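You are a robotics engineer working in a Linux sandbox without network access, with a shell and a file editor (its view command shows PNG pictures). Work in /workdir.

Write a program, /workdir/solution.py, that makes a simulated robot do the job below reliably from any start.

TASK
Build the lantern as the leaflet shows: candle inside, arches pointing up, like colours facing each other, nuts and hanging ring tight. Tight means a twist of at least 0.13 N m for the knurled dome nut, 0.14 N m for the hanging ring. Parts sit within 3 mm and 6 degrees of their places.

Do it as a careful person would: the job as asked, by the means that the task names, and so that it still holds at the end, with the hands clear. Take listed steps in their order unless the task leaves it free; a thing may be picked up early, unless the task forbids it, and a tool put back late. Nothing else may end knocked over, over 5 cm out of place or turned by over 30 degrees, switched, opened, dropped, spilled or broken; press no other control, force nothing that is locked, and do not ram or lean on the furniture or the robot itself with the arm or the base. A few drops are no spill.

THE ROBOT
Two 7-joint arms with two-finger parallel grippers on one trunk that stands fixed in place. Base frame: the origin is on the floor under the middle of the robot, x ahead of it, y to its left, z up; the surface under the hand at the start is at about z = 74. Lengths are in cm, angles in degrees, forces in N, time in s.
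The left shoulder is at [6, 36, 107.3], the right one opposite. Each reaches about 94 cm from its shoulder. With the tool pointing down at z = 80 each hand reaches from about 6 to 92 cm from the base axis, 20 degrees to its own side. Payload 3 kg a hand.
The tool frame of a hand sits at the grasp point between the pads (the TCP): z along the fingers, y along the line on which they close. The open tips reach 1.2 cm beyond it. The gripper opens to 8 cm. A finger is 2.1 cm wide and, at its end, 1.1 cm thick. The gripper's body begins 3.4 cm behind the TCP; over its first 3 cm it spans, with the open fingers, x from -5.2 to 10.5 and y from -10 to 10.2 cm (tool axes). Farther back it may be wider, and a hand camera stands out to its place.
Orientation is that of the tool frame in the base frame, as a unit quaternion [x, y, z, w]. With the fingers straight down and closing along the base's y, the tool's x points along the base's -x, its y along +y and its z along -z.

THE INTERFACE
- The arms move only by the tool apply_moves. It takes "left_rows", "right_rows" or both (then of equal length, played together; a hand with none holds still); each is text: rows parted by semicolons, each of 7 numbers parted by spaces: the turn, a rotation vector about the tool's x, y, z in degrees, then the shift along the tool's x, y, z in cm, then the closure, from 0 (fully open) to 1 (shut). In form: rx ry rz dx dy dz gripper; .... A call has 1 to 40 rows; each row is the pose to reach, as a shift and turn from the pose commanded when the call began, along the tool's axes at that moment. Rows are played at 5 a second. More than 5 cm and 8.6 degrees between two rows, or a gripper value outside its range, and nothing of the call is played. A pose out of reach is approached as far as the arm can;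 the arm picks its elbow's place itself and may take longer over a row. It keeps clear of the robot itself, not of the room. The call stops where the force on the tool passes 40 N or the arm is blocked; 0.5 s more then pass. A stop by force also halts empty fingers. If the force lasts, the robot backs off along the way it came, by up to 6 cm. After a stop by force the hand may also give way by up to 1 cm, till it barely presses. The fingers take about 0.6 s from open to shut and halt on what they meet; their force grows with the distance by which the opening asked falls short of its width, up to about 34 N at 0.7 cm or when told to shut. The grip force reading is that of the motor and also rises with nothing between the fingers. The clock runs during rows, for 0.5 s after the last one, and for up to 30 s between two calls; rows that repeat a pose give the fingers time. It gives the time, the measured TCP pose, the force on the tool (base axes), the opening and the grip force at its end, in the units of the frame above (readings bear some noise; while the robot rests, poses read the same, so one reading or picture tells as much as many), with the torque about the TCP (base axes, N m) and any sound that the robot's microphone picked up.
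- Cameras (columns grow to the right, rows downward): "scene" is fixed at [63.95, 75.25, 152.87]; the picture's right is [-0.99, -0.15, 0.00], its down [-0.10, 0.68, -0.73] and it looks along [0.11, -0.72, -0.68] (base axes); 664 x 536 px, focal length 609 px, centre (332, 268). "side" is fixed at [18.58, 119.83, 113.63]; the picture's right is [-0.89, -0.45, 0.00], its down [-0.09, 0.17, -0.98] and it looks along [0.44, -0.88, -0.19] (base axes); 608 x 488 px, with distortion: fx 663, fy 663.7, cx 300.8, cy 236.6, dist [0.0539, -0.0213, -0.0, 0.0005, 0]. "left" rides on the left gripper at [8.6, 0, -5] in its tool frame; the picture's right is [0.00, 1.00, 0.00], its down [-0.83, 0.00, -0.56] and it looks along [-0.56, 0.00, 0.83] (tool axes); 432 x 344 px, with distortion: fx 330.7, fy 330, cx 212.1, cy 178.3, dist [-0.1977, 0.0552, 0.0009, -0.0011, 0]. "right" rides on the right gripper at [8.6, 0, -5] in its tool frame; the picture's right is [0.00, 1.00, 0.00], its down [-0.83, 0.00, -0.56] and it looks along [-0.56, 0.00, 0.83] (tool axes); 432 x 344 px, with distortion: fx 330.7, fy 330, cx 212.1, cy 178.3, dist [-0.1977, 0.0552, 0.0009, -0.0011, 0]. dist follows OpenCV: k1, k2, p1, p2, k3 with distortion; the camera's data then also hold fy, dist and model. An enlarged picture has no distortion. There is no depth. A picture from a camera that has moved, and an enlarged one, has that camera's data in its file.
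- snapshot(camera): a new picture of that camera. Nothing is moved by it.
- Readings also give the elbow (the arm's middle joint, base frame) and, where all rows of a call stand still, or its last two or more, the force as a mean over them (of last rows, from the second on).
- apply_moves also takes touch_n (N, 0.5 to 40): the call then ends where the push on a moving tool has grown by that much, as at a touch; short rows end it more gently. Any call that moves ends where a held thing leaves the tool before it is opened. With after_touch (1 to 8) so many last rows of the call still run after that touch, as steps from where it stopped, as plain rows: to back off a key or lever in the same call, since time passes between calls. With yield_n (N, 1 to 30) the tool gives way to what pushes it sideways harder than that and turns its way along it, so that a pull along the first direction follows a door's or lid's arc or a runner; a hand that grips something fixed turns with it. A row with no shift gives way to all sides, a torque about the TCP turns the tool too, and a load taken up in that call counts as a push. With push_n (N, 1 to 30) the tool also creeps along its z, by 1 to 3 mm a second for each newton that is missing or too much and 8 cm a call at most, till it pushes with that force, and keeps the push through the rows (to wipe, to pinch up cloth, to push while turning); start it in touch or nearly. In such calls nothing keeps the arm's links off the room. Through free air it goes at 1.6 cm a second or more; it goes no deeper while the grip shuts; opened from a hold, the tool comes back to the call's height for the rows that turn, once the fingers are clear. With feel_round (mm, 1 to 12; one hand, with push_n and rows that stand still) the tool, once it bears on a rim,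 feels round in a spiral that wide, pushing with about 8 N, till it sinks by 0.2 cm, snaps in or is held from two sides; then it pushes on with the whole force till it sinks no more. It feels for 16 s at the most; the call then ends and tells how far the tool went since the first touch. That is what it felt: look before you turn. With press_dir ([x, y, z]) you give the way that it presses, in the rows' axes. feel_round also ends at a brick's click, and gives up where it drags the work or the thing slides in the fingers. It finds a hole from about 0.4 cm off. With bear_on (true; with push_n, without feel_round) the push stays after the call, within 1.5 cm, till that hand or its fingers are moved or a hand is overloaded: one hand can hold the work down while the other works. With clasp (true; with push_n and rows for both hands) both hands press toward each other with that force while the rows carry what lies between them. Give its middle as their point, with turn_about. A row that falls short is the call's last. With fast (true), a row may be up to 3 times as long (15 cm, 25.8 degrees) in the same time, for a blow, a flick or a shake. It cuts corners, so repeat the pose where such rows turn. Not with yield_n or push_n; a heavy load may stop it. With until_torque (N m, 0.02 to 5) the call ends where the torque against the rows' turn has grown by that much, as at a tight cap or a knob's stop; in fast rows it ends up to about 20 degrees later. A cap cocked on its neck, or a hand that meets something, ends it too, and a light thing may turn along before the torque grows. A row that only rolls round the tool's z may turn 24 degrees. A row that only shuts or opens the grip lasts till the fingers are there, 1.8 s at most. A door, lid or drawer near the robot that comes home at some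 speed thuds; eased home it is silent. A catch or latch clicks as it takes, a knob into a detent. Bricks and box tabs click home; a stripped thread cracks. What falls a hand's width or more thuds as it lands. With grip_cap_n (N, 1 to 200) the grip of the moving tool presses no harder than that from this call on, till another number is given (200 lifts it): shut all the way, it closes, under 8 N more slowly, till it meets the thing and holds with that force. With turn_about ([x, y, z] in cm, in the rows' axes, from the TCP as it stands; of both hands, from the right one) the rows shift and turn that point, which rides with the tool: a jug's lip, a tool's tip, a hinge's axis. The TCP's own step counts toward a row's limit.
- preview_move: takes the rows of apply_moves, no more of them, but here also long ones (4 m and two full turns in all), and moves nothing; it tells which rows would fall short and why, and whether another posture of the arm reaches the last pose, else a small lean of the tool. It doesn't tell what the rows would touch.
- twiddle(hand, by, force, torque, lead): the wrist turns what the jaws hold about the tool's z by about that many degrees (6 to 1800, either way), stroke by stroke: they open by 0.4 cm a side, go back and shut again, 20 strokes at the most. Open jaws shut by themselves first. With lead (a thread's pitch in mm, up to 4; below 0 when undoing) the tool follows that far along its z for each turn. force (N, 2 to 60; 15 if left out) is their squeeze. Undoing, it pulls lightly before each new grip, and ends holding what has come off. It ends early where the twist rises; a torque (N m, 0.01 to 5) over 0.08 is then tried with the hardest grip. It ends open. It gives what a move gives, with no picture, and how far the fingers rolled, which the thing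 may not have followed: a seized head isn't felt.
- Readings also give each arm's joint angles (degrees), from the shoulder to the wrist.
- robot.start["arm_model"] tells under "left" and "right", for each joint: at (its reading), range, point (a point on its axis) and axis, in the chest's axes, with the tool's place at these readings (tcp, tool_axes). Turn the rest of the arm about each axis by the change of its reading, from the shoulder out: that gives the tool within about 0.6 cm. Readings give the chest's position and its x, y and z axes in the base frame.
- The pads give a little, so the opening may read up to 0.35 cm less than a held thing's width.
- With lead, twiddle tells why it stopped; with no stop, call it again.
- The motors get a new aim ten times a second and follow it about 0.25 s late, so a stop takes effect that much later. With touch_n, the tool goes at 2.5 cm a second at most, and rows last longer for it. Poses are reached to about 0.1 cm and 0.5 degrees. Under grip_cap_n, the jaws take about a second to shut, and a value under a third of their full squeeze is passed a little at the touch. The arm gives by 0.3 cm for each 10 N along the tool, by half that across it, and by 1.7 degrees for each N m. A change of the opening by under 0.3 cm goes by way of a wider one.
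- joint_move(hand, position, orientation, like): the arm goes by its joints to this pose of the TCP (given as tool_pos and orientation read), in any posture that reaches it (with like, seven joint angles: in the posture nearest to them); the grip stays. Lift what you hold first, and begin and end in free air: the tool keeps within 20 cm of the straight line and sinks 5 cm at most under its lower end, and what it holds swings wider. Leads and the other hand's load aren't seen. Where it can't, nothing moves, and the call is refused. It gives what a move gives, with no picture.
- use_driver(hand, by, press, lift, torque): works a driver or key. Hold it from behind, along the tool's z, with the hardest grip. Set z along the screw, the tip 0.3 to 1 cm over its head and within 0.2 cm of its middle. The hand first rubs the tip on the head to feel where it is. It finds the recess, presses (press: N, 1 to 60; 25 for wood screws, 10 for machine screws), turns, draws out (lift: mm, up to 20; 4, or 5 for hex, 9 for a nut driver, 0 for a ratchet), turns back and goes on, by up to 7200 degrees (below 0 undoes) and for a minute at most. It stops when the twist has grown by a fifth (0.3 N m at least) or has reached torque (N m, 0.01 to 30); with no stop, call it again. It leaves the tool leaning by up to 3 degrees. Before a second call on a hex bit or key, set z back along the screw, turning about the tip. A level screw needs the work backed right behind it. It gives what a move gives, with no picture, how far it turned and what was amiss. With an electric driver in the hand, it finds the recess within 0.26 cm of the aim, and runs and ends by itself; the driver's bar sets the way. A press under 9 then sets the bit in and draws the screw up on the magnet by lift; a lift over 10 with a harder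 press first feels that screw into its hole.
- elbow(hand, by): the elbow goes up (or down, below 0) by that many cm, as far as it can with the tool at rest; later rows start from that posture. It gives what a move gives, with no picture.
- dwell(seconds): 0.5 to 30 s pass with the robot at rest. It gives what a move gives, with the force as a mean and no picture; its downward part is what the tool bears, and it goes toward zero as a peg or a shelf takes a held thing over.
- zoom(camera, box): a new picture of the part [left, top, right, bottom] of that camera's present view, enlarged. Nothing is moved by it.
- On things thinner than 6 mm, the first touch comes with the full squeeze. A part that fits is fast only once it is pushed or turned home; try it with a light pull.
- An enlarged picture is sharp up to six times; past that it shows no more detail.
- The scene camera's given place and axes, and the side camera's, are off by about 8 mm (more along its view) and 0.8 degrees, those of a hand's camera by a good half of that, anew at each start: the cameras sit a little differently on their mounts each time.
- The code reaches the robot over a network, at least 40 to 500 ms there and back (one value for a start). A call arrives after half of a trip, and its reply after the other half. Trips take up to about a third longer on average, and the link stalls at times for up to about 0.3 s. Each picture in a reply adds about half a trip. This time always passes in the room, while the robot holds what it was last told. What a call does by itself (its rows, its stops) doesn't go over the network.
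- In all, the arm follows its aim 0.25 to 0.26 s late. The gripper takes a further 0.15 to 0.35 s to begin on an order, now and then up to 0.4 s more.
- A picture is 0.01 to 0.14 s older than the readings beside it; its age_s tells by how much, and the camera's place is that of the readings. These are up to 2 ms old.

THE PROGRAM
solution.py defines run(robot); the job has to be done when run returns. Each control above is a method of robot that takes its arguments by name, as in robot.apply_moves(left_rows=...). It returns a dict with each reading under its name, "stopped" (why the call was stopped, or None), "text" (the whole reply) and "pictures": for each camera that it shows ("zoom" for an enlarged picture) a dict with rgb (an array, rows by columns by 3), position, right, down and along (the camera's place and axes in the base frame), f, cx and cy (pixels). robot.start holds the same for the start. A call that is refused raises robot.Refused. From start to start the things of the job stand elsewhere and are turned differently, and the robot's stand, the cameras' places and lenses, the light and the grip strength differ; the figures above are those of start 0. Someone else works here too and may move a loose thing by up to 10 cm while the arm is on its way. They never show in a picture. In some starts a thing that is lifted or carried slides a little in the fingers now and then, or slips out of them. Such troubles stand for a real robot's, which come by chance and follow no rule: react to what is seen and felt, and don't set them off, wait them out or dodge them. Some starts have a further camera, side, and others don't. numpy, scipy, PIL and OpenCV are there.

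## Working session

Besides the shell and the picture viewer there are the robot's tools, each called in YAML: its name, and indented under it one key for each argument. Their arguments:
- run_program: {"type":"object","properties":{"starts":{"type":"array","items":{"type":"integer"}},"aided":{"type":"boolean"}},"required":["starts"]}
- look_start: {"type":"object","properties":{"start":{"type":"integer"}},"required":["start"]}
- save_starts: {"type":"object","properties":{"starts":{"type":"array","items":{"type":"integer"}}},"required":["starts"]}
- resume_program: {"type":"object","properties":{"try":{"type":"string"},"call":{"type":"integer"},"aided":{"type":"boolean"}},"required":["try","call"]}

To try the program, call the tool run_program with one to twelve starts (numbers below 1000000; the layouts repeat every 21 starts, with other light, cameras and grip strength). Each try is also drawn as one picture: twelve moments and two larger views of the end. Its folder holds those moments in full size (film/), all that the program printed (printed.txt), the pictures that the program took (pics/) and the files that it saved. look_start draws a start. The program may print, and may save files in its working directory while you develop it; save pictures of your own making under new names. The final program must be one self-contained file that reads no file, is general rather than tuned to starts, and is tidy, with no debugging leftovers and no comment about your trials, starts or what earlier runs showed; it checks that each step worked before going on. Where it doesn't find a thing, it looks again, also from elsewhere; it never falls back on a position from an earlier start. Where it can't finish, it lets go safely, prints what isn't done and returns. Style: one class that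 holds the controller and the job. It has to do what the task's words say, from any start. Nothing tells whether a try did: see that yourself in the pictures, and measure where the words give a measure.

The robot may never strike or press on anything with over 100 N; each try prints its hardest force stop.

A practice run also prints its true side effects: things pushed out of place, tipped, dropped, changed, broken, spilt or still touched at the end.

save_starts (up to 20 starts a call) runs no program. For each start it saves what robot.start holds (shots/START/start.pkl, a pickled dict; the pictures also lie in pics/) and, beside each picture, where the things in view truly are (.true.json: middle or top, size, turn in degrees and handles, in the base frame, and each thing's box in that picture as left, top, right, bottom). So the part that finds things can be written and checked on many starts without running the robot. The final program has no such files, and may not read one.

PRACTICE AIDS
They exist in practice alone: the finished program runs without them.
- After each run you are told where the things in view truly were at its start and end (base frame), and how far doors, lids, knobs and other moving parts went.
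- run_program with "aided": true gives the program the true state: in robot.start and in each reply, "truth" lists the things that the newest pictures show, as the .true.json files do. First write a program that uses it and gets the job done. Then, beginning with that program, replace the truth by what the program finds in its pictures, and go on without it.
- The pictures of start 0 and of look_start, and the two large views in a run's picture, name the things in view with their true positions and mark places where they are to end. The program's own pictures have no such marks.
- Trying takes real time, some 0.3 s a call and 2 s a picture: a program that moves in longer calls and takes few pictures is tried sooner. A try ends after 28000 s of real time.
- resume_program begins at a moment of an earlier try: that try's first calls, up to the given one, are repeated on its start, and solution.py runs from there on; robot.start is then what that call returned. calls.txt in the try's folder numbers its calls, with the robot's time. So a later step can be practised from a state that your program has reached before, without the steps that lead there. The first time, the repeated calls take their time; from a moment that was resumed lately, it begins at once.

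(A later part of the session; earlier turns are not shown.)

```bash
cd /workdir; cat src/c_*.py src/d_*.py src/e_*.py
```

```text
# ---------------------------------------------------------------- finding things in pictures
# A view holds a picture and its camera. A mount is the error of a hand camera's given place:
# a shift and a turn in its own axes, and a change of height.

def camera_of(view, mount=None):
    mount = view.mount if mount is None else mount
    eye = view.eye + view.axes @ mount[:3] + view.up * mount[6]
    return eye, view.axes @ cv2.Rodrigues(np.radians(mount[3:6]))[0]


def project(view, points, mount=None):
    eye, axes = camera_of(view, mount)
    local = (points - eye) @ axes
    return local[..., :2] / np.maximum(local[..., 2:], 1.0) * view.f + view.centre


def in_picture(view, pixels):
    return ((pixels > 3) & (pixels < np.array(view.rgb.shape[1::-1]) - 4)).all(-1)


def sample(image, pixels):
    pixels = pixels.astype(np.float32)
    return cv2.remap(image, pixels[..., 0], pixels[..., 1], cv2.INTER_LINEAR,
                     borderMode=cv2.BORDER_REPLICATE)


def pixels_per_cm(view, point):
    return view.f / norm(point[:3] - view.eye)


def seen_outline(view, thing, pose):
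    """The edges of a thing at a pose that neither it nor the view's other things hide."""
    eye = camera_of(view)[0]
    edges = outline(thing, to_own(eye, pose), view.whole)
    for other in view.others:
        points = to_own(to_room(edges[:, 0], pose), other.pose)
        edges = edges[unhidden(points, to_own(eye, other.pose), solids(other))]
    return edges


def grid(xs, ys, z):
    return np.stack(np.meshgrid(xs, ys, [z], indexing="ij"), -1).reshape(-1, 3)


def edge_field(view, blur):
    """Per pixel the gradient's direction, doubled and at most 1 long, and a 1 for being there."""
    if blur not in view.fields:
        smooth = cv2.GaussianBlur(view.rgb, (0, 0), blur)
        gradient = cv2.Sobel(smooth, -1, 1, 0) + 1j * cv2.Sobel(smooth, -1, 0, 1)
        field = (gradient ** 2).sum(2) / ((abs(gradient) ** 2).sum(2) + (110 / (blur + 1)) ** 2)
        view.fields[blur] = np.dstack([field.real, field.imag, np.ones(field.shape)]).astype("f4")
    return view.fields[blur]


def scan(views, thing, places, poses, step, stride=1):
    """How well the pictures' edges suit a thing in each of the poses from each of the places."""
    middle = places.mean(0)
    total, count = np.zeros((2, len(poses), len(places)), "f4")
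    for view in views:
        field = edge_field(view, max(0.5, round(1.2 * step * pixels_per_cm(view, middle)) / 2))
        eye, axes = camera_of(view)
        shifts = ((places - middle) @ axes).astype("f4").T[:, :, None]
        for k, pose in enumerate(poses + np.r_[middle, 0, 0, 0]):
            edges = outline(thing, to_own(eye, pose), view.whole)[::stride]
            points, tangents = placed(edges, pose).transpose(1, 0, 2)
            way = np.diff(project(view, np.stack([points, points + 0.01 * tangents])), axis=0)[0] @ [1, 1j]
            across = -way / (way.conj() + 1e-12)
            x, y, z = shifts + ((points - eye) @ axes).astype("f4").T[:, None]
            scale, (cx, cy) = float(view.f) / np.maximum(z, 1), view.centre.astype("f4")
            values = cv2.remap(field, x * scale + cx, y * scale + cy, cv2.INTER_LINEAR)
            total[k] += values[..., 0] @ across.real + values[..., 1] @ across.imag
            count[k] += values[..., 2].sum(1)
    return total / np.maximum(count, 0.7 * len(points) * max(1, len(views) - 1))


def upright(yaws):
    return np.array([make_pose((0, 0), 0, yaw) for yaw in yaws])


def trace(view, edges, reach, mount=None):
    """Looks across each edge for the picture's own: where it is, its normal, whether found."""
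    pixels = project(view, edges[:, 0], mount)
    way = project(view, edges[:, 0] + 0.01 * edges[:, 1], mount) - pixels
    way /= norm(way, axis=1, keepdims=True) + 1e-12
    normal = way[:, ::-1] * [-1, 1]
    steps = np.arange(-reach - 2, reach + 2.01, 0.5)
    across = pixels[:, None] + steps[:, None] * normal[:, None]
    profile = np.mean([sample(view.rgb, across + k * way[:, None]) for k in range(-2, 3)], 0)
    slope = norm(gaussian_filter1d(profile, 1.4, axis=1, order=1), axis=2)
    peaks = (slope >= np.roll(slope, 1, 1)) & (slope >= np.roll(slope, -1, 1)) & (abs(steps) <= reach)
    weight = slope * peaks * np.exp(-0.5 * (steps / reach) ** 2)
    best = np.clip(weight.argmax(1), 1, len(steps) - 2)
    before, top, after = (slope[np.arange(len(best)), best + k] for k in (-1, 0, 1))
    shift = steps[best] + 0.25 * (before - after) / np.minimum(before - 2 * top + after, -1e-6)
    found = (weight.max(1) > 1.2) & in_picture(view, pixels)
    return pixels + shift[:, None] * normal, normal, found


def fit(views, thing, guess, spread, reach=0.25, landmarks=()):
    """Moves the outline onto the pictures' edges. `spread` is how far each value of the pose may
    be off. With landmarks, pairs of a view and known edges, the camera's mount is fitted too.
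    Gives the pose, the share of the outline that was found, and the mount."""
    spread = np.r_[spread, np.array([0.3, 0.3, 1.0, 0.4, 0.4, 0.4, 0.15]) * bool(landmarks)]
    free = spread > 0
    prior = np.r_[guess, views[0].mount]
    state = prior.copy()
    pose, mount = state[:6], state[6:] if landmarks else None

    def misfit(values):
        state[free] = prior[free] + values * spread[free]
        return np.concatenate([
            ((project(view, to_room(edges[:, 0], place), mount) - pixels) * normal).sum(1)[found]
            for (view, edges, place), (pixels, normal, found) in zip(outlines, traces)])

    def softened(values):
        errors = misfit(values) / softness
        return np.r_[softness * np.sign(errors) * np.sqrt(np.log1p(errors ** 2)), 2 * values]

    values = np.zeros(free.sum())
    for share in (1.0, 0.7, 0.45, 0.3, 0.2, 0.1):
        outlines = [(view, seen_outline(view, thing, pose), pose) for view in views]
        outlines = [entry for entry in outlines if len(entry[1])]
        if not outlines:
            return pose, 0.0, mount
        outlines += [(view, edges, np.zeros(6)) for view, edges in landmarks]
        scale = max(pixels_per_cm(view, middle_of(thing, pose)) for view in views)
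        pixels = max(2.0, round(share * reach * scale), round(8 * share) * bool(landmarks))
        traces = [trace(view, placed(edges, place), pixels, mount) for view, edges, place in outlines]
        softness = max(pixels / 6, 0.35)
        values = least_squares(softened, values, ftol=1e-4, max_nfev=20).x
        errors = misfit(values)
    shown = sum(in_picture(view, project(view, to_room(edges[:, 0], place))).sum()
                for view, edges, place in outlines)
    least = 0.4 * sum(len(outline(thing, to_own(view.eye, pose), view.whole)) for view in views)
    return pose, (abs(errors) < max(1.0, 0.03 * scale)).sum() / max(shown, least), mount


def search(views, thing, pose, radius, turn):
    """Looks for a thing round a pose. Gives the pose found and the share of its outline seen."""
    for step in (0.3, 0.08):
        steps = np.arange(-radius, radius + step, step)
        places = pose[:3] + grid(steps, steps, 0)
        pitch = min(turn, 45 * step / extent(thing))
        yaws = pose[3] + (np.arange(-turn, turn + pitch, pitch) if turn else np.zeros(1))
        scores = scan(views, thing, places, upright(yaws), step)
        yaw, place = np.unravel_index(scores.argmax(), scores.shape)
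        pose = make_pose(places[place], pose[2], yaws[yaw])
        radius, turn = 0.4, min(turn, 1.5 * pitch)
    return fit(views, thing, pose, [1, 1, 0.3 * (len(views) == 2), 10 * bool(turn), 0, 0], 0.2)[:2]


def refine(views, thing, guess, reach):
    """As `fit`, for a thing that may have fallen over."""
    turn = 10 * bool(KINDS[thing.kind].period)
    if fallen(guess):
        guess, seen, _ = fit(views, thing, guess, [1, 1, 0.5, turn, 10, 10], reach)
        if fallen(guess):
            return guess, seen
    return fit(views, thing, make_pose(guess, guess[2], guess[3]), [1, 1, 0.2, turn, 0, 0], reach)[:2]


def likely_poses(views, thing, places, poses, step, count):
    """Poses, unlike each other, in which a thing at one of the places would suit the pictures."""
    patches = np.unique((places - places.min(0)) // 22, axis=0, return_inverse=True)[1].ravel()
    options, ends, chosen = [], [], []
    for patch in set(patches):
        part = places[patches == patch]
        scores = scan(views, thing, part, poses, step, 1 + 3 * (len(poses) > 200))
        options += zip(scores.max(1), poses + np.c_[part[scores.argmax(1)], 0 * poses[:, 3:]])
    marks = np.array([[0, 0, 0], [0, 0, height_of(thing)], [extent(thing), 0, 0]])
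    for _, pose in sorted(options, key=lambda option: -option[0]):
        own = to_room(marks[:2 + bool(KINDS[thing.kind].period)], pose)
        if all(norm(own - other) > 5 * step for other in ends):
            ends.append(own)
            chosen.append(pose)
        if len(chosen) == count:
            break
    return chosen


def against_table(view):
    """How much warmer and how much brighter than the table each pixel is."""
    pixels = project(view, grid(np.arange(58, 90), np.arange(-45, 45), TABLE))
    table = np.median(sample(view.rgb, pixels[None, in_picture(view, pixels)])[0], 0)
    ratio = np.log((cv2.GaussianBlur(view.rgb, (0, 0), 0.7) + 8) / (table + 8))
    return ratio[..., 0] - ratio[..., 2], ratio.mean(2)


def leaflet_blocks(views):
    """The leaflet's sloping stand as a flight of blocks, from the large pale patch at the back."""
    places = grid(np.arange(80, 106, 0.5), np.arange(-60, 70, 3.0), TABLE)
    covered = np.zeros(len(places), bool)
    for view in views:
        pale = (against_table(view)[1] > 0.45) & (view.rgb.min(2) > 0.65 * view.rgb.max(2))
        mask = np.zeros(pale.shape, np.uint8)
        for patch in cv2.findContours(pale.astype(np.uint8), cv2.RETR_EXTERNAL,
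                                      cv2.CHAIN_APPROX_SIMPLE)[0]:
            if patch[:, 0, 1].min() == 0 and cv2.contourArea(patch) > 100:
                cv2.fillConvexPoly(mask, cv2.convexHull(patch), 1)
        pixels = project(view, places)
        covered |= (sample(mask, pixels[None])[0] > 0) & in_picture(view, pixels)
    rows = [[places[covered & (places[:, 1] == y), 0].min() + back + 10, y, 0, 10.3, 1.7, 0,
             TABLE + 1.5 * back + 4] for y in set(places[covered, 1]) for back in range(0, 18, 3)]
    return np.array(rows).reshape(-1, 7)


def unexplained(view, blocks):
    """The pixels that show neither the bare table nor one of the blocks."""
    warmth, brightness = against_table(view)
    mask = ((warmth > 0.3) | (brightness > 0.55)).astype(np.uint8)
    mask = cv2.morphologyEx(mask, cv2.MORPH_CLOSE, np.ones((3, 3), np.uint8))
    for x, y, yaw, half_x, half_y, rounding, top in blocks:
        ways = along(np.arange(22.5, 360, 45)).T
        border = np.sign(ways) * [half_x, half_y] + ways * (rounding + 0.4)
        corners = np.vstack([np.c_[border, np.full(8, z)] for z in (TABLE, top)])
        pixels = project(view, to_room(corners, make_pose((x, y), 0, yaw)))
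        cv2.fillConvexPoly(mask, cv2.convexHull(np.rint(pixels).astype(np.int32)), 0)
    return mask


def occupied(views, places, heights):
    """Over which places something other than the table shows in all views, at one of the heights."""
    points = places + np.array([[[0, 0, height]] for height in heights])
    covered, shown = np.ones(points.shape[:2], bool), 0
    for view in views:
        warmth, brightness = against_table(view)
        mask = cv2.dilate(((warmth > 0.2) | (brightness > 0.5)).astype(np.uint8), np.ones((7, 7)))
        pixels = project(view, points)
        inside = in_picture(view, pixels)
        covered[inside] &= mask[tuple(pixels[inside, ::-1].astype(int).T)] > 0
        shown = shown + inside
    return (covered & (shown > 1)).any(0)


def find(views, thing, count, taken):
    """The likeliest poses of such a thing on the table, outside the blocks in `taken`."""
    shape = KINDS[thing.kind]
    radius, height = shape.core
    step = 0.4 if radius >= 2 else 0.2
    places = grid(np.arange(55, 98, step), np.arange(-55, 60, step), TABLE)
    covered, alone = np.zeros((2, len(places)))
    for view in views:
        mask, scale = unexplained(view, taken), pixels_per_cm(view, np.append(view.eye[:2], TABLE))
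        span = np.arange(-int(scale * extent(thing)) - 12, int(scale * extent(thing)) + 13) / scale
        round_it = (abs(np.hypot(span, span[:, None]) - extent(thing) - 0.9) < 0.5).astype("f4")
        crowded = cv2.filter2D(mask.astype("f4"), -1, round_it / round_it.sum())
        pixels = project(view, places + [0, 0, height])
        inside = in_picture(view, pixels)
        at = tuple(pixels[inside, ::-1].astype(int).T)
        hit = cv2.distanceTransform(mask, cv2.DIST_L2, 5)[at] > radius * scale
        covered[inside] += hit
        alone[inside] += hit * (1 - crowded[at])
    alone = (alone / np.maximum(covered, 1))[covered > 0]
    places = places[covered > 0]
    yaws = np.arange(0, shape.period or 1, min(15, 30 / extent(thing)))
    patches = np.unique(places[:, :2] // 20, axis=0, return_inverse=True)[1].ravel()
    scores, best_yaws = np.zeros((2, len(places)))
    for patch in set(patches):
        part = patches == patch
        table = scan(views, thing, places[part], upright(yaws), step)
        scores[part], best_yaws[part] = table.max(0), yaws[table.argmax(0)]
    scores *= alone ** (3 if thing.kind == "nut" else 0.7)  # the ring's foot looks like a nut
    results = []
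    while len(results) < count and scores.max(initial=0) > 0.2:
        best = scores.argmax()
        results.append(make_pose(places[best], TABLE, best_yaws[best]))
        scores[norm(places - places[best], axis=1) < extent(thing) + 1.2] = 0
    return results


# ---------------------------------------------------------------- room and reach for the arms
# Blocks are the solids as they stand in the room: [x, y, yaw, half length, half width,
# rounding, top]. Hand and wrist are balls of [x, y, z, radius], the hand's in the tool's axes.

HAND = np.array([[0, -5.3, -8, 5.3], [0, 5.3, -8, 4.8], [0, 0, -8, 4.2], [0, -2.5, -7.6, 4.3],
                 [0, 2.5, -7.6, 4.3], [0, 8.4, -5.2, 1.9], [0, -8.4, -5.2, 1.9], [0, 0, -6, 2.7],
                 [0, 8.4, -9, 2.5], [-4, 0, -6, 1.9], [-4, 0, -8.5, 1.9], [9, 0, -7, 2.7],
                 [5.5, 0, -9.5, 1.8], [0, 0, -13, 5.5], [0, 0, -18, 5.2], [0, 0, -23, 5.5]])
FINGER = np.array([[0.5, 0.55, 0.65, 0.55], [-0.5, 0.55, 0.65, 0.55], [0, 0.6, -0.4, 1.0],
                   [0, 1.3, -2.3, 1.3]])
FULL_STRETCH = 71.4  # of upper arm and forearm, with a little in hand
APPROACH = 2.5  # the last stretch to a fallen thing goes along the fingers


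def blocks_of(thing, pose=None):
    pose = thing.pose if pose is None else pose
    if fallen(pose):
        points = to_room(hull(thing.kind), pose)
        return np.c_[points[:, :2], np.tile([0, 0, 0, 0.2], (len(points), 1)), points[:, 2]]
    rows = solids(thing)
    xy = pose[:2] + rows[:, :2] @ attitude(pose)[:2, :2].T
    return np.c_[xy, np.full(len(rows), pose[3]), rows[:, 2:5], pose[2] + rows[:, 6]]


def post(xy, radius, height):
    return np.array([[xy[0], xy[1], 0, 0, 0, radius, TABLE + height]])


def gaps(points, blocks):
    """How far each point lies beside each block, seen from above."""
    c, s = along(blocks[:, 2])
    x, y = points[:, :1] - blocks[:, 0], points[:, 1:2] - blocks[:, 1]
    return np.hypot(np.maximum(abs(c * x + s * y) - blocks[:, 3], 0),
                    np.maximum(abs(c * y - s * x) - blocks[:, 4], 0)) - blocks[:, 5]


def distances(points, blocks):
    beside, above = gaps(points, blocks), points[:, 2:3] - blocks[:, 6]
    return np.hypot(np.maximum(beside, 0), np.maximum(above, 0)).min(1, initial=99)


def shoulder(hand):
    return np.array([6, 36 * SIDE[hand], 107.3])


def azimuth(hand, point):
    return heading(point[:2] - shoulder(hand)[:2])


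def easy_yaw(hand, point):
    """The yaw at which the last joint is midway between its stops."""
    return azimuth(hand, point) - 45 * SIDE[hand]


def wrist(hand, pose):
    """Where the forearm ends, as seen from the shoulder."""
    up = attitude(pose)[:, 2]
    way = pose[:3] + 20.7 * up - shoulder(hand)
    across = way - (way @ up) * up
    return way - 8.8 * across / norm(across)


def roll_room(hand, pose):
    """How far the last joint is from the nearer of its stops."""
    return 164 - abs(pose[3] - easy_yaw(hand, pose))


def reachable(hand, pose):
    return norm(wrist(hand, pose)) < FULL_STRETCH and roll_room(hand, pose) > 22


def usable(hand, pose):
    """Whether the hand reaches a pose, and the carrying height above it."""
    return reachable(hand, pose) and reachable(hand, at_height(pose, TABLE + 25))


def tool_for(hand, pose, offset):
    """Where the tool must be for a thing held at `offset` to be at a pose."""
    matrix = frame(pose) @ inv(frame(offset))
    return pose_of(matrix, easy_yaw(hand, matrix[:3, 3]))


def lowest_tip(pose, jaw):
    tips = np.array([[x, y, -1.2] for x in (-1.05, 1.05) for y in (-jaw / 2 - 1.1, jaw / 2 + 1.1)])
    return to_room(tips, pose)[:, 2].min()


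def hand_balls(pose, jaw):
    fingers = FINGER + [0, jaw / 2, 0, 0]
    balls = np.vstack([fingers, fingers * [1, -1, 1, 1], HAND])
    balls[:, :3] = to_room(balls[:, :3] @ DOWN, pose)
    return balls


def room_between(balls, points, radii=0):
    return (norm(balls[:, None, :3] - points, axis=2) - balls[:, 3:] - radii).min()


def arm_balls(hand, pose, jaw):
    way = wrist(hand, pose)
    inward = np.append(along(heading(way) - 90 * SIDE[hand]), 0)
    bend = np.arccos(np.clip((way @ way + 39.3 ** 2 - 32.7 ** 2) / (2 * 39.3 * norm(way)), -1, 1))
    rise = np.arcsin(-way[2] / norm(way)) + bend
    back = np.append(-np.cos(rise) * along(heading(way)), np.sin(rise))
    arm = [[*(shoulder(hand) + way + a * back + b * inward), 5.3]
           for a, b in ((0, 0), (0, 4), (0, 8), (6, 3), (6, 7), (12, 5), (18, 2), (25, 0))]
    return np.vstack([hand_balls(pose, jaw), arm])


def clearance(hand, pose, jaw, blocks):
    """The room round the arm at a pose, and so also on its way straight down to it.
    The room beside the fingers counts double."""
    balls = arm_balls(hand, pose, jaw)
    room = distances(balls, blocks) - balls[:, 3]
    fingers = 2 * len(FINGER)
    return min(2 * room[:fingers].min(), room[fingers:].min(),
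               (balls[fingers:, 2] - balls[fingers:, 3]).min() - TABLE)


def opening(kind):
    return {"ring": 4.8, "roof": 4.6, "cup": 5.8}.get(kind, KINDS[kind].width + 1.6)


def grasp_of(hand, tool, pose, jaw, room, cost):
    """A way to grip a thing at a pose. The cost grows with lean, lack of room, and stretch."""
    cost += (norm(tool[4:]) / 6 - min(room, 2.5) - roll_room(hand, tool) / 200
             + max(0, norm(wrist(hand, tool)) - 68) / 2)
    return SimpleNamespace(hand=hand, tool=tool, offset=relative(tool, pose), jaw=jaw, cost=cost)


def grasps(kind, pose, hands, blocks, leans):
    """The free ways to grip a standing thing, the best first.
    An upright hand takes the ring flat; a leaning one takes it as it can."""
    blocks = blocks[gaps(pose[None], blocks)[0] < 40]
    options = []
    for hand, lean in product(hands, leans):
        pitch = {"pillar": 90, "panel": 180, "roof": 45, "ring": 10 if lean else 180}.get(kind, 15)
        middle, (c, s) = easy_yaw(hand, pose), along(lean)
        for turn, sign in product(range(0, 360, pitch), (1, -1) if lean else (1,)):
            yaw = middle + wrap(pose[3] + turn - middle)
            askew = abs(wrap(turn, 180)) * (kind == "ring")
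            height = max(KINDS[kind].grip - 0.3 * (askew > 25), 0.22 + 1.2 * c + 1.05 * s)
            tool = make_pose(pose, pose[2] + height, yaw, sign * lean * along(yaw))
            room = clearance(hand, tool, opening(kind), blocks) if usable(hand, tool) else 0
            if room > 0.8:
                options.append(grasp_of(hand, tool, pose, opening(kind), room, min(askew, 115 - askew) / 20))
    return sorted(options, key=lambda grasp: grasp.cost)


def pinches(kind, pose):
    """Where a fallen thing can be gripped, in its own axes: point, closing direction, width."""
    x, y, z = np.eye(3)
    if kind == "panel":
        return ([(height * z, x, 7.3) for height in (2.5, 4.5, 6.0)]
                + [(height * z, y, 0.3) for height in (0.7, 9.7)]
                + [(side * x + height * z, y, 0.3) for side in (-2.95, 2.95) for height in (2.5, 5)])
    if kind == "pillar":
        return [(height * z, way, 1.8) for height in (3.0, 5.25, 9.8) for way in (x, y)]
    height, width = {"nut": (1.25, 1.8), "candle": (1.4, 2.7), "cup": (1.0, 4.2), "ring": (0.45, 2.2)}[kind]
    up = attitude(pose)[2]
    ways = [np.append(along(heading(up) + turn), 0) for turn in range(0, 180, 30)]
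    return ([(height * z, way, width) for way in ways if abs(way @ up) < 0.2]
            + [(0.95 * z, z, 1.9)] * (kind == "nut"))


def fallen_grasps(thing, hands, blocks):
    """The free ways to grip a thing that lies or leans, the best first."""
    blocks = blocks[gaps(thing.pose[None], blocks)[0] < 40]
    body = to_room(hull(thing.kind), thing.pose)
    ends = [np.zeros(6)] + [make_pose((0, 0), PILLAR, 0, (180, 0))] * (thing.kind == "pillar")
    options = []
    for pose in [compose(thing.pose, end) for end in ends] if thing.kind != "roof" else []:
        for (point, way, width), sign, turn, hand in product(
                pinches(thing.kind, pose), (1, -1), range(0, 360, 15), hands):
            own, jaw = np.eye(4), min(8, width + 1.6)
            first = np.eye(3)[0 if way[2] else 2]
            back = along(turn) @ [first, np.cross(way, first)]
            own[:3] = np.c_[np.cross(sign * way, back), sign * way, back, point]
            if attitude(pose)[2] @ back < 0.6:
                continue
            tool = tool_for(hand, pose, pose_of(inv(own), 0))
            tool[2] += max(0, TABLE + 0.05 - lowest_tip(tool, jaw))
            aside, _, depth = abs(to_own(to_room(point, pose), tool))
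            if (aside < 0.8 and depth < 1.1 and usable(hand, tool)
                    and room_between(hand_balls(tool, jaw)[2 * len(FINGER):], body) > 0.5):
                room = min(clearance(hand, backed(tool, out), jaw, blocks) for out in (0, APPROACH))
                if room > 0.4:
                    options.append(grasp_of(hand, tool, pose, jaw, room, 2 * (width < 1)))
    return sorted(options, key=lambda grasp: grasp.cost)


def meeting(giver, kind, offset, jaw):
    """The poses of both hands at which the other one takes a held thing by its top, or None."""
    taker, options = OTHER[giver], []
    for lean, yaw, turn in product((90, 60, 30), (-90, 0, 90), range(0, 360, 15)):
        side = SIDE[giver]
        given = make_pose((58, 10 * side), TABLE + 30, yaw * side, (0, -lean * side))
        held = make_pose((0, 0), -KINDS[kind].grip, turn)
        taken = tool_for(taker, compose(given, offset), held)
        if turn % (KINDS[kind].period or 15) or not reachable(taker, taken):
            continue
        others = hand_balls(taken, opening(kind) + 1)
        room = room_between(hand_balls(given, jaw), others[:, :3], others[:, 3])
        aslant = max(0, -side * taken[5]) + abs(taken[4])
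        if room > 0.2 and aslant < 35:
            cost = norm(taken[4:]) + lean / 2 + aslant - 20 * min(room, 2) - roll_room(taker, taken) / 10
            options.append((cost, given, held))
    return min(options, key=lambda option: option[0])[1:] if options else None
```

```bash
cd /workdir; cat src/f_*.py src/g_*.py
```

```text
# ---------------------------------------------------------------- the controller and the job

CAMERA, SIGHT = np.array([8.6, 0, -5]), np.array([-0.5615, 0, 0.8275])  # in the tool's axes
CAMERA_AXES = np.c_[[0, 1, 0], np.cross(SIGHT, [0, 1, 0]), SIGHT]
PAD_EDGES = np.vstack([line([0.883, side * y0, z0], [0.883, side * y1, z1], count) @ DOWN
                       for side in (1, -1) for y0, z0, y1, z1, count in (
                           (4.928, 0.9, 4.937, -0.3, 14), (4.3, 1.05, 4.85, 1.05, 5),
                           (4.3, -0.455, 4.79, -0.455, 5))])  # of the open fingers
LEANS = (0, 7, 14, 21, 28, 34, 40, 46)
LOOSE = ("cup", "candle", "nut", "ring", "roof")
FITTER = {"pillar": ["right"], "panel": ["left"], "nut": ["right"]}  # else either hand
SEAT = {"cup": PLATE, "candle": PLATE + 0.25, "roof": PLATE + PILLAR, "nut": 12.5, "ring": 16.2}
DEEPEST = 9.2  # the least height of the tool between the rods
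TIGHT = {"nut": 0.18, "ring": 0.2}  # N m, with a margin over what is asked


class LanternBuilder:
    """Any step that goes wrong raises RuntimeError; `insist` then finds what is lost and retries."""

    def __init__(self, robot):
        self.robot = robot
        self.now = dict(robot.start)
        self.aim = {hand: self.measured(hand) for hand in SIDE}
        self.jaw = {hand: 8.0 for hand in SIDE}
        self.mount = {hand: np.zeros(7) for hand in SIDE}
        self.eye = {}  # where each hand's camera is said to be, from the hand
        self.hand = "right"  # the hand at work
        self.held = None  # the thing in it; its pose is relative to the tool
        self.surveyor = None  # the hand that last measured the lantern
        self.leaflet = np.zeros((0, 7))
        self.base = thing_of("base")
        self.holder = {"pillar": thing_of("pillar board", parts=self.full_holder("pillar")),
                       "panel": thing_of("panel rack", parts=self.full_holder("panel"))}
        self.loose = []  # the things that stand or lie about
        self.lost = [self.base, thing_of("roof"), *self.holder.values()]
        self.lost += [thing_of(kind) for kind in ("cup", "candle", *["nut"] * 4, "ring")]

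    @staticmethod
    def full_holder(kind):
        if kind == "pillar":
            return [thing_of(kind, make_pose((x, 0), 1.4)) for x in PEGS]
        return [thing_of(kind, make_pose((0, y), 0.8)) for y in SLOTS]

    def lose(self, thing, how="is not where it was"):
        if thing is self.held:
            thing.pose, self.held = self.foot(), None
        if thing in self.loose:
            self.loose.remove(thing)
        self.lost.append(thing)
        raise RuntimeError("the %s %s" % (thing.kind, how))

    # ------------------------------------------------------------ moving

    def measured(self, hand=None):
        hand = hand or self.hand
        matrix = np.eye(4)
        matrix[:3, 3] = self.now[hand + "_tool_pos"]
        matrix[:3, :3] = Rotation.from_quat(self.now[hand + "_orientation"]).as_matrix() @ DOWN
        roll = SIDE[hand] * self.now[hand + "_joint angles"][6]
        return pose_of(matrix, azimuth(hand, matrix[:3, 3]) + roll)

    def foot(self):
        return compose(self.measured(), self.held.pose)

    def gripping(self):
        return self.now[self.hand + "_width"] > 0.1

    def play(self, steps, **options):
        """Plays (pose, opening) steps. Tells whether the hand got through them unstopped."""
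        hand, start = self.hand, self.aim[self.hand]
        axes = attitude(start) @ DOWN
        rows = [[*Rotation.from_matrix(axes.T @ attitude(pose) @ DOWN).as_rotvec(degrees=True),
                 *(axes.T @ (pose[:3] - start[:3])), 1 - jaw / 8] for pose, jaw in steps]
        text = "; ".join(" ".join("%.4f" % value for value in row) for row in rows)
        self.now.update(self.robot.apply_moves(**{hand + "_rows": text}, **options))
        through = not self.now["stopped"] and "out of reach" not in self.now["text"]
        self.jaw[hand] = steps[-1][1]
        self.aim[hand] = steps[-1][0].copy() if through and "push_n" not in options else self.measured()
        if self.held and (not self.gripping() or "left the tool" in self.now["text"]):
            self.lose(self.held, "slipped out of the fingers")
        return through

    def move(self, *poses, jaw=None, step=4.5, rest=0, **options):
        jaw = self.jaw[self.hand] if jaw is None else jaw
        path = [self.aim[self.hand]]
        for end in poses:
            start = path[-1]
            turn = norm(end[3:] - start[3:]) * (1 + max(norm(start[4:]), norm(end[4:])) / 200)
            count = max(1, norm(end[:3] - start[:3]) / step, turn / 8.3)
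            path += list(np.linspace(start, end, int(np.ceil(count)) + 1)[1:])
        steps = [(pose, jaw) for pose in path[1:] + path[-1:] * rest]
        size = 40 if np.ptp([pose[3] for pose in path]) < 170 else 20
        return all(self.play(steps[k:k + size], **options) for k in range(0, len(steps), size))

    def lower(self, z, step=0.5, touch=4):
        """Goes straight down to a height. Tells whether it got there without touching."""
        return self.move(at_height(self.aim[self.hand], z), step=step, touch_n=touch)

    def set_jaw(self, jaw, squeeze=200):
        self.play([(self.aim[self.hand], jaw)] * 2, grip_cap_n=squeeze)

    def safe_height(self, *poses):
        """A height of the tool at which hand and load pass over everything."""
        hang = 0
        for pose in poses:
            balls = arm_balls(self.hand, pose, 0)
            hang = max(hang, pose[2] - (balls[:, 2] - balls[:, 3]).min())
            if self.held:
                load = to_room(hull(self.held.kind), compose(pose, self.held.pose))
                hang = max(hang, pose[2] - load[:, 2].min() + 0.3)
        tops = [blocks_of(thing)[:, 6].max() for thing in (self.base, *self.loose)]
        return max(TABLE + ROD_TIP, *tops) + hang + 1.3

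    def rise(self):
        start = self.aim[self.hand]
        if start[2] < self.safe_height(start) - 0.1:
            if not self.move(at_height(start, self.safe_height(start)), step=3):
                raise RuntimeError("the hand was stopped on its way up")

    def travel(self, pose, jaw=None):
        """Goes up, across, and down to a pose in free air."""
        start = self.aim[self.hand]
        height = self.safe_height(*np.linspace(start, pose, 4))
        path = [at_height(end, height) for end in (start, pose) if end[2] < height - 0.1]
        if not self.move(*path, pose, jaw=jaw, rest=3):
            raise RuntimeError("the hand was stopped on its way")

    def use(self, hand):
        """Makes a hand the one at work, once the other is out of its way."""
        if hand != self.hand:
            self.park()
            self.hand = hand

    def park(self):
        self.travel(make_pose((50, 42 * SIDE[self.hand]), 108), jaw=8)

    def settle(self, pose):
        """Takes out what the arm misses a pose by, as seen at the foot of what it holds."""
        foot = self.held.pose if self.held else np.zeros(6)
        for turn in range(5):
            actual = self.measured()
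            miss = (compose(pose, foot) - compose(actual, foot))[:3]
            askew = norm(pose[3:] - actual[3:]) > 0.5 and turn < 2
            if norm(miss[:2]) < 0.03 and abs(miss[2]) < 0.08 and not askew:
                break
            self.aim[self.hand] = actual if askew else pose - np.r_[miss, 0, 0, 0]
            self.move(pose, rest=1)
        self.aim[self.hand] = pose.copy()

    # ------------------------------------------------------------ looking

    def things(self, apart_from=None):
        return [thing for thing in (self.base, *self.holder.values(), *self.loose)
                if thing is not apart_from]

    def blocks(self, apart_from=None):
        """All that stands in the room, but for one thing or one part of a thing."""
        rows = np.vstack([self.leaflet] + [blocks_of(thing) for thing in self.things(apart_from)])
        if apart_from is None or apart_from in self.things() + self.lost:
            return rows
        return rows[norm(rows[:, :2] - apart_from.pose[:2], axis=1) > 1]

    def picture(self, point, size):
        """A view from where the hand stands, enlarged to `size` cm round a point."""
        for _ in range(3):
            before = self.measured()
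            x, y, z = to_own(point[:3], before) @ DOWN - CAMERA
            depth = SIGHT[0] * x + SIGHT[2] * z
            ray = np.array([y, SIGHT[0] * z - SIGHT[2] * x]) / depth
            half = np.clip(165 * size / depth, 36, 216) * np.array([1, 344 / 432])
            middle = [214, 175] + 330 * ray * (1 - 0.17 * min(1, ray @ ray))
            middle = np.clip(middle, half, [432, 344] - half)
            box = [int(round(value)) for value in (*(middle - half), *(middle + half))]
            self.now.update(self.robot.zoom(camera=self.hand, box=box))
            if norm(self.measured()[:3] - before[:3]) < 0.06:
                break
        shot = self.now["pictures"]["zoom"]
        axes = np.array([shot["right"], shot["down"], shot["along"]], float).T
        return SimpleNamespace(
            rgb=np.asarray(shot["rgb"], np.float32), eye=np.array(shot["position"], float),
            axes=Rotation.from_matrix(axes).as_matrix(), up=np.array([0, 0, 1]), f=shot["f"],
            centre=np.array([shot["cx"], shot["cy"]]), mount=self.mount[self.hand],
            tool=self.measured(), fields={}, whole=False, others=[])

    def in_hand(self, view, origin=np.zeros(6)):
        """A view in the axes of a pose that rides with the hand."""
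        return SimpleNamespace(**dict(vars(view), eye=to_own(self.eye[self.hand], origin), whole=True,
                                      axes=attitude(origin).T @ DOWN @ CAMERA_AXES, up=np.zeros(3)))

    def look(self, point, size, yaw, distance=0, thing=None):
        """A view of a point from above all things, with the hand's yaw as near to `yaw` as can be.
        If it is meant for a thing, it is one in which that is hidden as little as can be."""
        hand, blocks = self.hand, self.blocks(thing)
        middle, options = easy_yaw(hand, point), []
        for turn, out in sorted(product(range(-180, 180, 15), range(0, 50, 6)),
                                key=lambda option: abs(option[0]) + 0.7 * option[1]):
            pose = make_pose(point, TABLE + 20, middle + wrap(yaw + turn - middle),
                             out * along(azimuth(hand, point)))
            ray, offset = (attitude(pose) @ DOWN @ way for way in (SIGHT, CAMERA))
            if ray[2] > -0.65:
                continue
            length = max(distance, (self.safe_height(pose) + offset[2] - point[2]) / -ray[2])
            pose[:3] = point[:3] - length * ray - offset
            if reachable(hand, pose) and clearance(hand, pose, 8, self.leaflet) > 1.5:
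                sight = point[:3] - np.arange(2, length, 0.5)[:, None] * ray
                options.append(((distances(sight, blocks) < 1.2).sum() if thing else 0, pose))
                if options[-1][0] == 0:
                    break
        if not options:
            raise RuntimeError("there is no place to look from")
        self.travel(min(options, key=lambda option: option[0])[1], jaw=None if self.held else 8)
        view = self.picture(point, size)
        view.whole, view.others = bool(thing), self.things(thing) if thing else []
        return view

    def overview(self, x, y):
        """A view of the table from straight above."""
        pose = make_pose((0, 0), 0, -180 * SIDE[self.hand], (34, 0))
        pose[:3] = [x, y * SIDE[self.hand], TABLE + 50] - attitude(pose) @ DOWN @ CAMERA
        self.travel(pose, jaw=8)
        return self.picture(np.array([x, y * SIDE[self.hand], TABLE]), 999)

    def calibrate(self, overview):
        """Finds out how the hand's camera sits, from views of the base and of its own fingers.
        If these do not agree, the mount stays unknown."""
        hand, views = self.hand, [overview]
        self.leaflet = leaflet_blocks(views)
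        found = find(views, self.base, 3, self.leaflet)
        if not found:
            return
        poses = [max((search(views, self.base, pose, 0.6, 4) for pose in found),
                     key=lambda result: result[1] - abs(result[0][1]) / 100)[0]]
        for turn, aside, distance in ((-160, 5, 26), (-80, -5, 31), (0, 5, 31), (80, -5, 26)):
            yaw = azimuth(hand, poses[0]) + SIDE[hand] * turn
            point = np.append(poses[0][:2] + aside * along(yaw + 90), TABLE + 5)
            views.append(self.look(point, 999, yaw, distance))
            poses.append(search(views[-1:], self.base, poses[0], 2.4, 6)[0])
        corners = np.array([[*rod, z] for rod in RODS for z in (PLATE, 6)])

        def misfit(values):
            pose = make_pose(values, TABLE, values[2])
            return np.concatenate([5 * values[3:]] + [
                (project(view, to_room(corners, pose), np.append(values[3:], 0))
                 - project(view, to_room(corners, own))).ravel() for view, own in zip(views, poses)])

        values = least_squares(misfit, np.r_[poses[0][[0, 1, 3]], np.zeros(6)]).x
        self.mount[hand][:6] = values[3:]
        self.eye[hand] = np.mean([to_own(view.eye, view.tool) for view in views], 0)
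        _, seen, self.mount[hand][:] = fit(
            views, self.base, make_pose(values, TABLE, values[2]), [1, 1, 0, 5, 0, 0], 0.35,
            [(self.in_hand(view), PAD_EDGES) for view in views])
        if seen < 0.7:
            self.mount[hand][:] = 0

    def found(self, thing, pose):
        if thing.parts:
            pose[3] = thing.pose[3] + wrap(pose[3] - thing.pose[3], KINDS[thing.kind].period)
        thing.pose = pose
        self.lost.remove(thing)
        if (thing.seat is not None and not fallen(pose)
                and norm(relative(self.base.pose, pose)[:3] - thing.seat[:3]) < 0.3):
            thing.pose = thing.seat
            self.base.parts.append(thing)
        elif thing not in self.things():
            self.loose.append(thing)

    def survey(self, views):
        """Finds the things as they stand at first."""
        self.leaflet = leaflet_blocks(views)
        for kind in dict.fromkeys(thing.kind for thing in self.lost):
            wanted = [thing for thing in self.lost if thing.kind == kind]
            for thing, pose in zip(wanted, find(views, wanted[0], len(wanted), self.blocks())):
                self.found(thing, pose)

    def recognise(self, views, thing, point):
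        """How a lost thing stands, lies or leans near a point, or None."""
        blocks, small = self.blocks(thing), max(extent(thing), height_of(thing) / 2) < 3
        alike = [middle_of(part, compose(whole.pose, part.pose)) for whole in self.things()
                 for part in whole.parts if part.kind == thing.kind]
        alike += [middle_of(other, other.pose) for other in self.loose if other.kind == thing.kind]
        homes = [thing.home, None if thing.seat is None else compose(self.base.pose, thing.seat)]
        results = [refine(views, thing, home, 0.3) for home in homes if home is not None]
        for propped in (False, True)[:1 + (thing.kind in ("pillar", "panel", "candle", "ring"))]:
            step, radius = (1.0, 11) if propped and not small else (0.25 if small else 0.5, 20)
            span = np.arange(-radius, radius + step, step)
            places = grid(point[0] + span, point[1] + span, TABLE)
            places = places[(places[:, 0] > 53) & occupied(views, places, (0.3, 1, 2.5, 4, 5.5))]
            places = places[gaps(places, self.leaflet).min(1, initial=0) > -1]
            if propped:
                places = np.vstack([places, places + [0, 0, 1.3]])
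            else:
                places = places[gaps(places, blocks).min(1) > 0.5]
            if len(places):
                results += [refine(views, thing, pose, 2 * step) for pose in likely_poses(
                    views, thing, places, postures(thing, propped), step, 40 if propped else 8)]
            results = [(pose, seen) for pose, seen in results
                       if all(norm(middle_of(thing, pose) - other) > 1.2 for other in alike)]
            pose, seen = max(results, key=lambda result: result[1], default=(None, 0))
            if seen > 0.7:
                break
        return pose if seen > 0.5 else None

    def hunt(self, thing):
        """Looks for a lost thing: round the place where it last was, then farther off."""
        for shift in ((0, 0), (0, 22), (0, -22), (16, 0), (-12, 0)):
            point = np.append(np.clip(middle_of(thing, thing.pose)[:2] + shift, (61, -45), (84, 45)), TABLE + 2)
            if not self.held and point[1] * SIDE[self.hand] < -5:
                self.use(OTHER[self.hand])
            views = [self.look(point, 999, easy_yaw(self.hand, point) + turn, 36) for turn in (110, 0, -110)]
            for view in views:
                view.whole, view.others = True, self.things(thing)
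            pose = self.recognise(views, thing, point)
            if pose is not None:
                return self.found(thing, pose)
        raise RuntimeError("the %s is not to be found" % thing.kind)

    def locate(self, thing, yaw):
        """Measures from close by how a thing stands or lies."""
        pose, height = thing.pose, height_of(thing)
        point = middle_of(thing, pose)
        size = 7 + (max(2 * extent(thing), height) if fallen(pose) or height > 6 else 2 * extent(thing))
        yaws = yaw + np.copysign(80, easy_yaw(self.hand, point) - yaw), yaw
        views = [self.look(point, size, yaw, thing=thing) for yaw in yaws]
        results = [refine(views, thing, pose, 0.5)] if fallen(pose) or thing.kind not in LOOSE else []
        if thing.kind in LOOSE:
            turn = 90 if thing.kind == "ring" else 10 * bool(KINDS[thing.kind].period)
            results.append(search(views, thing, make_pose(point, TABLE, pose[3]), 1.5, turn))
            lying = [posture for posture in postures(thing) if fallen(posture)]
            span = np.arange(-2, 2.1, 0.25)
            if lying:
                results += [refine(views, thing, guess, 0.3) for guess in likely_poses(
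                    views, thing, grid(point[0] + span, point[1] + span, TABLE), np.array(lying), 0.25, 3)]
        pose, seen = max(results, key=lambda result: result[1] - 0.04 * fallen(result[0]))
        if seen < 0.5:
            self.lose(thing)
        thing.pose = pose if fallen(pose) or pose[2] > TABLE + 0.5 else at_height(pose, TABLE)

    def check_holder(self, kind):
        """Looks at a rack and at the parts that are left in it. Gives them as they stand."""
        holder, point = self.holder[kind], self.holder[kind].pose[:3] + [0, 0, 7]
        yaws = [90, 0]
        if kind == "panel":
            middle = easy_yaw(self.hand, point)
            yaws = [middle + wrap(holder.pose[3] + 90 - middle, 180)]
        views = [self.look(point, 30, yaw, 32) for yaw in yaws]
        pose, seen = search(views, holder, holder.pose, 2.4, 8)
        if seen < 0.4:
            self.lose(holder)
        holder.pose, things, tints = at_height(pose, TABLE), [], []
        for part in holder.parts:
            expected = compose(holder.pose, part.pose)
            pose, seen = search(views, part, expected, 0.5, 3)
            things.append(thing_of(kind, at_height(pose, expected[2]), red=part.red))
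            if seen < 0.55:
                things[-1].pose = things[-1].home = expected
                self.lost.append(things[-1])
            pane = to_room(grid(np.linspace(-1, 1, 7), [0], 7.0), things[-1].pose)
            red, green, _ = sample(views[0].rgb, project(views[0], pane)[None])[0].mean(0)
            tints.append(np.log(red / green))
        for part, thing, tint in zip(list(holder.parts), things, tints):
            if kind == "panel" and part.red is None:
                part.red = thing.red = tint > np.median(tints)
            if thing in self.lost:
                holder.parts.remove(part)
        if self.lost:
            raise RuntimeError("a %s is not in its rack" % kind)
        return things

    def measure_lantern(self):
        """Measures the lantern's place from two sides, and that of its pillars. Gives the views."""
        base, middle = self.base, easy_yaw(self.hand, self.base.pose)
        yaw = np.clip(self.aim[self.hand][3], middle - 120, middle + 120)
        point = base.pose[:3] + [0, 0, 7 + 5 * bool(self.fitted("roof"))]
        views = [self.look(point, 27, turned, 27) for turned in (yaw, yaw + np.copysign(90, middle - yaw))]
        pose, seen = search(views, base, base.pose, 2.4, 15)
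        if seen < 0.5:
            self.lose(base)
        base.pose, self.surveyor = at_height(pose, TABLE), self.hand
        for pillar in [] if self.fitted("roof") else self.fitted("pillar"):
            self.shows(views, pillar)
        return views

    def shows(self, views, part):
        """Measures a part of the lantern anew. Tells whether it is there, within its play."""
        expected = compose(self.base.pose, part.pose)
        pose, seen = search(views, part, expected, 0.3, 8 * bool(KINDS[part.kind].period))
        if seen < 0.5 or norm(pose[:3] - expected[:3]) > 0.3:
            return False
        part.pose = relative(self.base.pose, at_height(pose, expected[2]))
        return True

    def inspect_held(self, doubt=1):
        """Measures how the held thing sits in the fingers: it may have slid down or swung."""
        thing = self.held
        origin = thing.pose * [1, 1, 1, 0, 1, 1]
        view = self.in_hand(self.picture(middle_of(thing, self.foot()), 1.5 * extent(thing) + height_of(thing) + 2), origin)
        swing = {"nut": 0, "cup": 0}.get(thing.kind, 0.5) * doubt
        spread = [0.07 * doubt, 0.02, 0.5, 2 * (thing.kind == "roof"), swing, swing / 4]
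        pose, seen, _ = max((fit([view], thing, make_pose((0, 0), -slid, thing.pose[3]), spread, 0.15 + 0.05 * doubt)
                             for slid in (0, 0.4, 0.8)), key=lambda result: result[1] + 0.05 * result[0][2])
        if seen > 0.45:
            thing.pose = compose(origin, pose)
```

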